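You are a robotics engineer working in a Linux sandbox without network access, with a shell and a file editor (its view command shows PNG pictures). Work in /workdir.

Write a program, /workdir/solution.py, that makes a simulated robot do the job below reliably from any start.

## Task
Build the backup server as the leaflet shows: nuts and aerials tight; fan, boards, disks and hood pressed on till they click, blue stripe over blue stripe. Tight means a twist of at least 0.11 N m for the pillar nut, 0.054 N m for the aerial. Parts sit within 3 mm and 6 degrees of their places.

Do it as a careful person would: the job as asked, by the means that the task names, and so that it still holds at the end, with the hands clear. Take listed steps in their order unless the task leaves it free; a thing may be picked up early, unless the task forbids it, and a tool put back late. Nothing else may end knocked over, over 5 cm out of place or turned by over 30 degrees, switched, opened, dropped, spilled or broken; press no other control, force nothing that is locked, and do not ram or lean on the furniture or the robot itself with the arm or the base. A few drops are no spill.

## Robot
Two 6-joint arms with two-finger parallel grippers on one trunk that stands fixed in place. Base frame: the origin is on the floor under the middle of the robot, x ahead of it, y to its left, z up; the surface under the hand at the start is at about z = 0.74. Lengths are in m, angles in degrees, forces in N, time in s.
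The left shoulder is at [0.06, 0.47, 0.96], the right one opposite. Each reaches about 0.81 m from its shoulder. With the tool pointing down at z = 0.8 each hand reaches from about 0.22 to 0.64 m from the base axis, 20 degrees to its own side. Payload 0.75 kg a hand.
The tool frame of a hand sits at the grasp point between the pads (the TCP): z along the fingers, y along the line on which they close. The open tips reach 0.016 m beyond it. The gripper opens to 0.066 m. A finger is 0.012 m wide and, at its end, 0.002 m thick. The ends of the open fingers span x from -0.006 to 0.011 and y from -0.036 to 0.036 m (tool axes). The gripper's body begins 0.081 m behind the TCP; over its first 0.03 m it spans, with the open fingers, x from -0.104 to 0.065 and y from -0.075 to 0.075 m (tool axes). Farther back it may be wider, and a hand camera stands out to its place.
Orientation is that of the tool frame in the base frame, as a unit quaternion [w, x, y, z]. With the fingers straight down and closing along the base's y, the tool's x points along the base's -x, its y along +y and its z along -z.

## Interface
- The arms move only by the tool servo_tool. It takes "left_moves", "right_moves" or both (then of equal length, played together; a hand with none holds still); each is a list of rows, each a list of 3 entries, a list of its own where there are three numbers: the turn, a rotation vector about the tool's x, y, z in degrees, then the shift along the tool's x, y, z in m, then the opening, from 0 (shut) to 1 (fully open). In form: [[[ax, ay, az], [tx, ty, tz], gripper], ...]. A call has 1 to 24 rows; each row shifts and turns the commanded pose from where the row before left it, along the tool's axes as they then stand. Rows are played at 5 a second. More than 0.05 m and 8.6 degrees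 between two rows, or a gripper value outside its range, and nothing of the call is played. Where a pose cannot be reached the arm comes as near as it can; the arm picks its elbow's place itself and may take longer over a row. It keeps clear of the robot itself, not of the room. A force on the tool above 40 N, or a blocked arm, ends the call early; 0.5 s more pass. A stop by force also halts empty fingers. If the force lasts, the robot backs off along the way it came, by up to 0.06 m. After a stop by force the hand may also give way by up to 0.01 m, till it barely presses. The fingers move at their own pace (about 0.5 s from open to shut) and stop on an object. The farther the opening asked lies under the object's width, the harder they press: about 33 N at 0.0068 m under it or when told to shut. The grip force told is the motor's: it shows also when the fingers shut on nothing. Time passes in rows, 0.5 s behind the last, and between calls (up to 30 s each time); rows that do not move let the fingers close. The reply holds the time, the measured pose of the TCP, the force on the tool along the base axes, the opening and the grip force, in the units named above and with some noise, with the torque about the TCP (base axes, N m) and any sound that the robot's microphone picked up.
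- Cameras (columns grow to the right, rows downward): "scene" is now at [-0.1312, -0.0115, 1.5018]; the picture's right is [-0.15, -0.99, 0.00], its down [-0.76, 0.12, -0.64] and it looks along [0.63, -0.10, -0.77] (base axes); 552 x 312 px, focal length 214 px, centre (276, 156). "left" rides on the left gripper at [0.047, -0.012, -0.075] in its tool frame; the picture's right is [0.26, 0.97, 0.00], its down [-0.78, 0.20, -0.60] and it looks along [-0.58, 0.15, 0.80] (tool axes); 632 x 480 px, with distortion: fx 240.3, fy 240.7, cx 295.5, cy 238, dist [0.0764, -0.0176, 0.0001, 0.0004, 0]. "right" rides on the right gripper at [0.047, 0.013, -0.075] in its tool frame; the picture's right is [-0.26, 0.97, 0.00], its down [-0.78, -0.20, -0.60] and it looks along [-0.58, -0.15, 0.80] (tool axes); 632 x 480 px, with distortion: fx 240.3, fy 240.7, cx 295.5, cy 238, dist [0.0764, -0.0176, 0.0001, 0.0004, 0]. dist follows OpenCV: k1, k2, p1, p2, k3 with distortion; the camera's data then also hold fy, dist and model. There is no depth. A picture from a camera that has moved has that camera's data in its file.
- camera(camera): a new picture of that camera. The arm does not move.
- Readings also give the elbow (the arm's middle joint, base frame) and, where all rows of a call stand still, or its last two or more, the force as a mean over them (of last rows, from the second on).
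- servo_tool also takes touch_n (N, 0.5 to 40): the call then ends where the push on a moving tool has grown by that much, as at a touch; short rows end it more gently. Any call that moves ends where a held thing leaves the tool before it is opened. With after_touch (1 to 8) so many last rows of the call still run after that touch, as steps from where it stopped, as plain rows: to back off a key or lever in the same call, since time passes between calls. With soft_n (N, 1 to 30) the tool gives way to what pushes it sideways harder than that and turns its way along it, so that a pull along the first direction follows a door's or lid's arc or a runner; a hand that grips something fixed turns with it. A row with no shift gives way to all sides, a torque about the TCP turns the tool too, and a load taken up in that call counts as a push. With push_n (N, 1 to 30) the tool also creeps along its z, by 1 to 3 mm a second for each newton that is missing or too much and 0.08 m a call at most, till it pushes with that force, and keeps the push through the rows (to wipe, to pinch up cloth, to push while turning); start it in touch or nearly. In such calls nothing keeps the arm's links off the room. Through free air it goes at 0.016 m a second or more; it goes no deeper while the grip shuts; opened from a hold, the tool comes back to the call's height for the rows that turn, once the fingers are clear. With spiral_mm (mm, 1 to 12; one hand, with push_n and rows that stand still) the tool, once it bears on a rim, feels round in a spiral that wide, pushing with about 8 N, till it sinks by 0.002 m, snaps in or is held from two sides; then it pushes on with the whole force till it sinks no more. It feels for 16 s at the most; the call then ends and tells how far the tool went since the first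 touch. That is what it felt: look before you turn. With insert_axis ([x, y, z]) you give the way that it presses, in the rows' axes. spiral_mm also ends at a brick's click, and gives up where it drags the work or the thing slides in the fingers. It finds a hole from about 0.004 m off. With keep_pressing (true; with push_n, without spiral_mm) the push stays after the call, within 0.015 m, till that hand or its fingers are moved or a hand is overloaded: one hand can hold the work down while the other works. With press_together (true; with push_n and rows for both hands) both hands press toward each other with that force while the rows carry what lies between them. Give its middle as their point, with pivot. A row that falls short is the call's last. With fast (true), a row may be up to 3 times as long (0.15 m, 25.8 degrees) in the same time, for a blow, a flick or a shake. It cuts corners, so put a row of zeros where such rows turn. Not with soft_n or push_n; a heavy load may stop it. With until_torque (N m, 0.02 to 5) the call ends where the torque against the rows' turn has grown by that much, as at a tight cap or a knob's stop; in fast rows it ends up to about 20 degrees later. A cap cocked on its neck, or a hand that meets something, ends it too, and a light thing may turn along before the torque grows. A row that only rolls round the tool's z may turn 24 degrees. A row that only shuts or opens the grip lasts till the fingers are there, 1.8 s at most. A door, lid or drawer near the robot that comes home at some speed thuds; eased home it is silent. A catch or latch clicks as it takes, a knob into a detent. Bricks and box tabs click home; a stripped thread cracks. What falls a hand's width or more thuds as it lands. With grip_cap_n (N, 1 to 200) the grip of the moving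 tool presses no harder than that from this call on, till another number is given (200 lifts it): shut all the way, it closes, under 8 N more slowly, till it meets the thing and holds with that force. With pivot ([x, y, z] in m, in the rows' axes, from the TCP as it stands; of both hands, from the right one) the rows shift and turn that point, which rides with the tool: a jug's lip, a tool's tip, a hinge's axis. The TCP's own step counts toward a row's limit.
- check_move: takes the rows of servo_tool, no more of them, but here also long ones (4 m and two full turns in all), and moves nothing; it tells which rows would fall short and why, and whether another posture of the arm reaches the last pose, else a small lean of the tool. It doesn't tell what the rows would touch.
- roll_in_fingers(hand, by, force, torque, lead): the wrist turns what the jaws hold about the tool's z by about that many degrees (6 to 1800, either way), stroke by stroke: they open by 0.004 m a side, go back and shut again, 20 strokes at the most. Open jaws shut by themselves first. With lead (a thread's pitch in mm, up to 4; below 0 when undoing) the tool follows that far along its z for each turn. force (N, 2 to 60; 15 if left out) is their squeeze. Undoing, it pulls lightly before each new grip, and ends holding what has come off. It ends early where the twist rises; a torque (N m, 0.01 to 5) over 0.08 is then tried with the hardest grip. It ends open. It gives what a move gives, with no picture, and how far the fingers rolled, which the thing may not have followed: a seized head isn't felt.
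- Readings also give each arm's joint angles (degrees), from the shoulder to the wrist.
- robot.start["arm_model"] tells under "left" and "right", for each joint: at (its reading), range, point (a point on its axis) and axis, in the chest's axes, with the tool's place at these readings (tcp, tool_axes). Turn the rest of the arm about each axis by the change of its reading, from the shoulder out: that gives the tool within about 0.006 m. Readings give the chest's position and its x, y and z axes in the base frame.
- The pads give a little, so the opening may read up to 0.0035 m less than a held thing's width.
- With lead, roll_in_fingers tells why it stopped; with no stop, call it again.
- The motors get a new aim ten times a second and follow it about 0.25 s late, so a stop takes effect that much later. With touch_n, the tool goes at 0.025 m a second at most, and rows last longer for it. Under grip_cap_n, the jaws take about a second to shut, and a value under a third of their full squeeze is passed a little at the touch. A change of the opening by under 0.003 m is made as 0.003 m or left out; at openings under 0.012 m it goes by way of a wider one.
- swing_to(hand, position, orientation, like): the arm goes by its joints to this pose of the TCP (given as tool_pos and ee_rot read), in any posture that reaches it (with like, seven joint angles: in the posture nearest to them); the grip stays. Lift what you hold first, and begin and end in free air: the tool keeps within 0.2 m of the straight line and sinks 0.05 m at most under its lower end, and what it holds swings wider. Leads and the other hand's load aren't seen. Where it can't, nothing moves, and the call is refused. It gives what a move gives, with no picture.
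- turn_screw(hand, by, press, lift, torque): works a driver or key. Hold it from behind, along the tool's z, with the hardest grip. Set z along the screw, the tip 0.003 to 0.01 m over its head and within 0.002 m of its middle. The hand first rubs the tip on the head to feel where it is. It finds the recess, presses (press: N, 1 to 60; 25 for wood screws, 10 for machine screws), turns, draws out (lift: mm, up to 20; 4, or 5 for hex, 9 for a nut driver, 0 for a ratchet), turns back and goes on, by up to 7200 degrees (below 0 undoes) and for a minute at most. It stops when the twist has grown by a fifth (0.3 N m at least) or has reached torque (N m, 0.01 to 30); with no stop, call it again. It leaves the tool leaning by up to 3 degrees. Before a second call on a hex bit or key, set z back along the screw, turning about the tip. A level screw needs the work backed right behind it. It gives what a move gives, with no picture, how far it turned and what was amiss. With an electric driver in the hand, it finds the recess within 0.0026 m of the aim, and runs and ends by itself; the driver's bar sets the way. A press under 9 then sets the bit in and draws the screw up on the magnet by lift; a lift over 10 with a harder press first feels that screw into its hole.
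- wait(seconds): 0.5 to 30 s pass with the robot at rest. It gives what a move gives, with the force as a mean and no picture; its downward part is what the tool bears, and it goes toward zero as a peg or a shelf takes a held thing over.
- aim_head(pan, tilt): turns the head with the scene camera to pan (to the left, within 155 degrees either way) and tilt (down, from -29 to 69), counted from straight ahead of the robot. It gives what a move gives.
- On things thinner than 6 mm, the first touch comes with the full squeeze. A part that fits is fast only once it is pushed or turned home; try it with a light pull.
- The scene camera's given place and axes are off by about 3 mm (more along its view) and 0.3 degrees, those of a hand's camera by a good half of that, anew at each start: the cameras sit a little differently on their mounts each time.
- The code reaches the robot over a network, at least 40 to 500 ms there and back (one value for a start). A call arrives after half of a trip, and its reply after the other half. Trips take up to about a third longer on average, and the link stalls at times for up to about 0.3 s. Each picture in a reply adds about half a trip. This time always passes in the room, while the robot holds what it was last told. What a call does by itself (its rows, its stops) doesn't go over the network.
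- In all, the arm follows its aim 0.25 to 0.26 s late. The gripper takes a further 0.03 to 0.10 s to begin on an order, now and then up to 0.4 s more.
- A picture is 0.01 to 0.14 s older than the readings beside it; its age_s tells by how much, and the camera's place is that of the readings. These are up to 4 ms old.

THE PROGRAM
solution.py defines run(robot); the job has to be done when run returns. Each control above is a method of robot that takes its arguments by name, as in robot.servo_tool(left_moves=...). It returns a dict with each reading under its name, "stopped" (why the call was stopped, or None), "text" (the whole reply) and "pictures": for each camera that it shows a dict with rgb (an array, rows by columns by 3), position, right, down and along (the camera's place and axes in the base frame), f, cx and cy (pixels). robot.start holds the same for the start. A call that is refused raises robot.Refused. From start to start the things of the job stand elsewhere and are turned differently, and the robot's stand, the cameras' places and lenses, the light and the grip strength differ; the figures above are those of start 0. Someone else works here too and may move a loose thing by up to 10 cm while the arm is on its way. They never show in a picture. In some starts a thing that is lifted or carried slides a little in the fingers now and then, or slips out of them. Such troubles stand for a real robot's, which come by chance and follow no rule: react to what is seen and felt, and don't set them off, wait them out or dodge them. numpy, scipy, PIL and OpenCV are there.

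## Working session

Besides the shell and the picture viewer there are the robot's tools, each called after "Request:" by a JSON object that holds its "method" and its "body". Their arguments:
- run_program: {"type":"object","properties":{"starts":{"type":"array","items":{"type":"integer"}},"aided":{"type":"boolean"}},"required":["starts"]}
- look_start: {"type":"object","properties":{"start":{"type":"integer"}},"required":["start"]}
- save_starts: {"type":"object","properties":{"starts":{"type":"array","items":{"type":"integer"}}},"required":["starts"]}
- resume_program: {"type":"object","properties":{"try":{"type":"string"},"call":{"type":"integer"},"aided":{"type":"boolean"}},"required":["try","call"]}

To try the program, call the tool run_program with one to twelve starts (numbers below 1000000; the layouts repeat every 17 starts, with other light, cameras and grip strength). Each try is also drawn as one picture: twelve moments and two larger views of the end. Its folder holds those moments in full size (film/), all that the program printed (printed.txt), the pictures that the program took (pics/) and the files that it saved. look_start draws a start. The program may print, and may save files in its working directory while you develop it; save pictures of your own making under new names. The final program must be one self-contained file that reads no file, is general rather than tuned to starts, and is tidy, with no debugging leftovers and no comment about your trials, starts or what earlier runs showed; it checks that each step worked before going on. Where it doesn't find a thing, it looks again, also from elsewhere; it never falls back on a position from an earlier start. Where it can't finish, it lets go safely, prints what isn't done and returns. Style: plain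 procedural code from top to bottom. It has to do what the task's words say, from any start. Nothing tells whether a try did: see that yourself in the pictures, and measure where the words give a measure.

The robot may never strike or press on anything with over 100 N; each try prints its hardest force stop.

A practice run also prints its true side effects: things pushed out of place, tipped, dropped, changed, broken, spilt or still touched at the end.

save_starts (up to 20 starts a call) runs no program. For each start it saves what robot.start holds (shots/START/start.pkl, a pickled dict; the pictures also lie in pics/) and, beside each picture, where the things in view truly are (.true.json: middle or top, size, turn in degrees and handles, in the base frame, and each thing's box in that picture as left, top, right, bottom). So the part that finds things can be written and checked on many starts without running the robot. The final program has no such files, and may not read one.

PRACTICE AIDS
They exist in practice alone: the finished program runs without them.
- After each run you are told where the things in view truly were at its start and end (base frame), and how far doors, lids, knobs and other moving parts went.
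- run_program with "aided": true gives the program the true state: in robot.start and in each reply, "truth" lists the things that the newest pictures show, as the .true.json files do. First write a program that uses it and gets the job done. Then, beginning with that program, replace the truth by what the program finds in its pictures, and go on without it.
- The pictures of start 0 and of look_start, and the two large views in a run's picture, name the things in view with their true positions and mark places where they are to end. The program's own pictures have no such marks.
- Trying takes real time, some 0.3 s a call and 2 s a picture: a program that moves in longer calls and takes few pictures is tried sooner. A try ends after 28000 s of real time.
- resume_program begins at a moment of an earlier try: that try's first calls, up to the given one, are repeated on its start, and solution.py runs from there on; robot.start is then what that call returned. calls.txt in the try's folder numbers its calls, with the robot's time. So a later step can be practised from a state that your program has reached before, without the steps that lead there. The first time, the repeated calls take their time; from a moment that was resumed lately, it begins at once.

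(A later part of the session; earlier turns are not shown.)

View /workdir/v/ends.png

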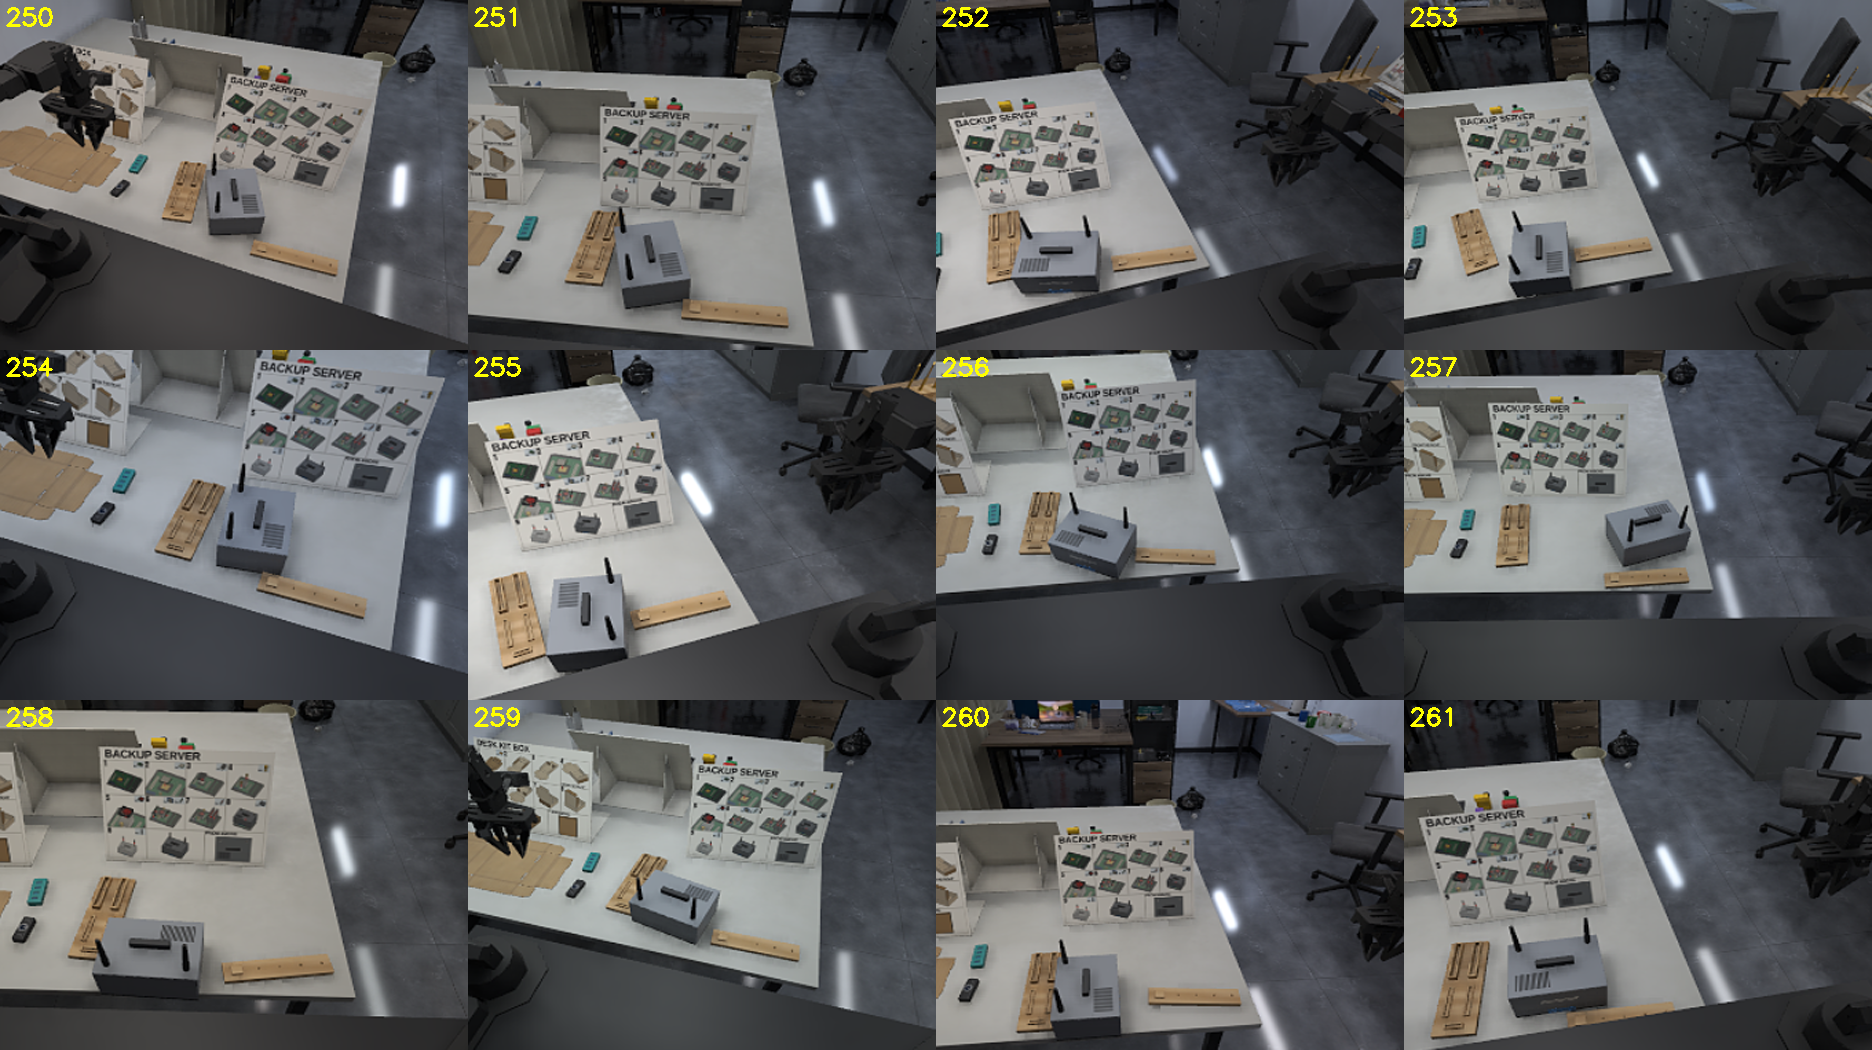

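View /workdir/v/h250.png

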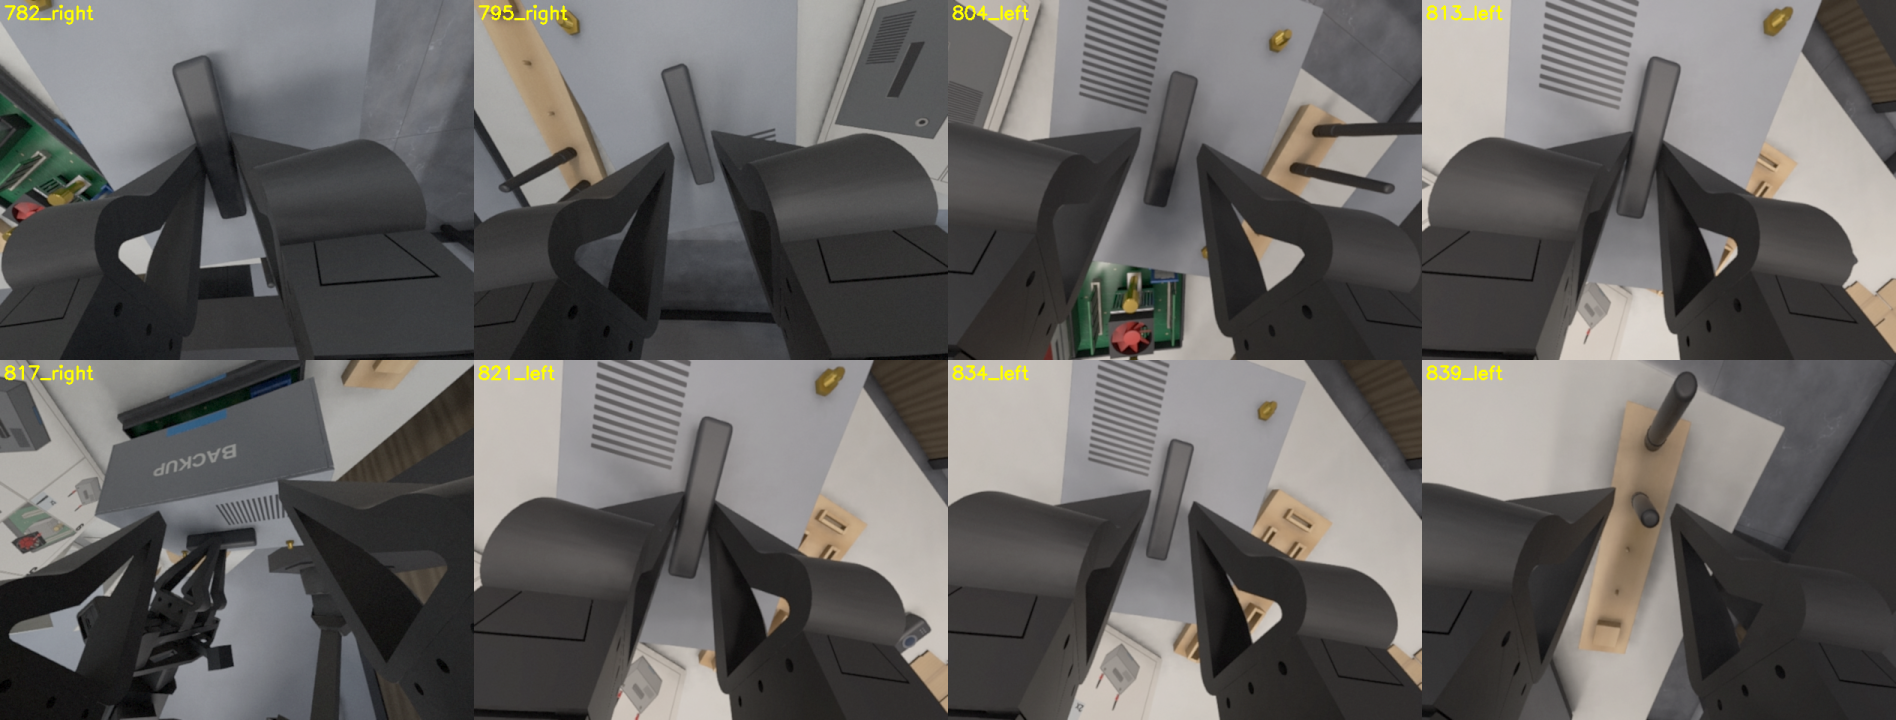

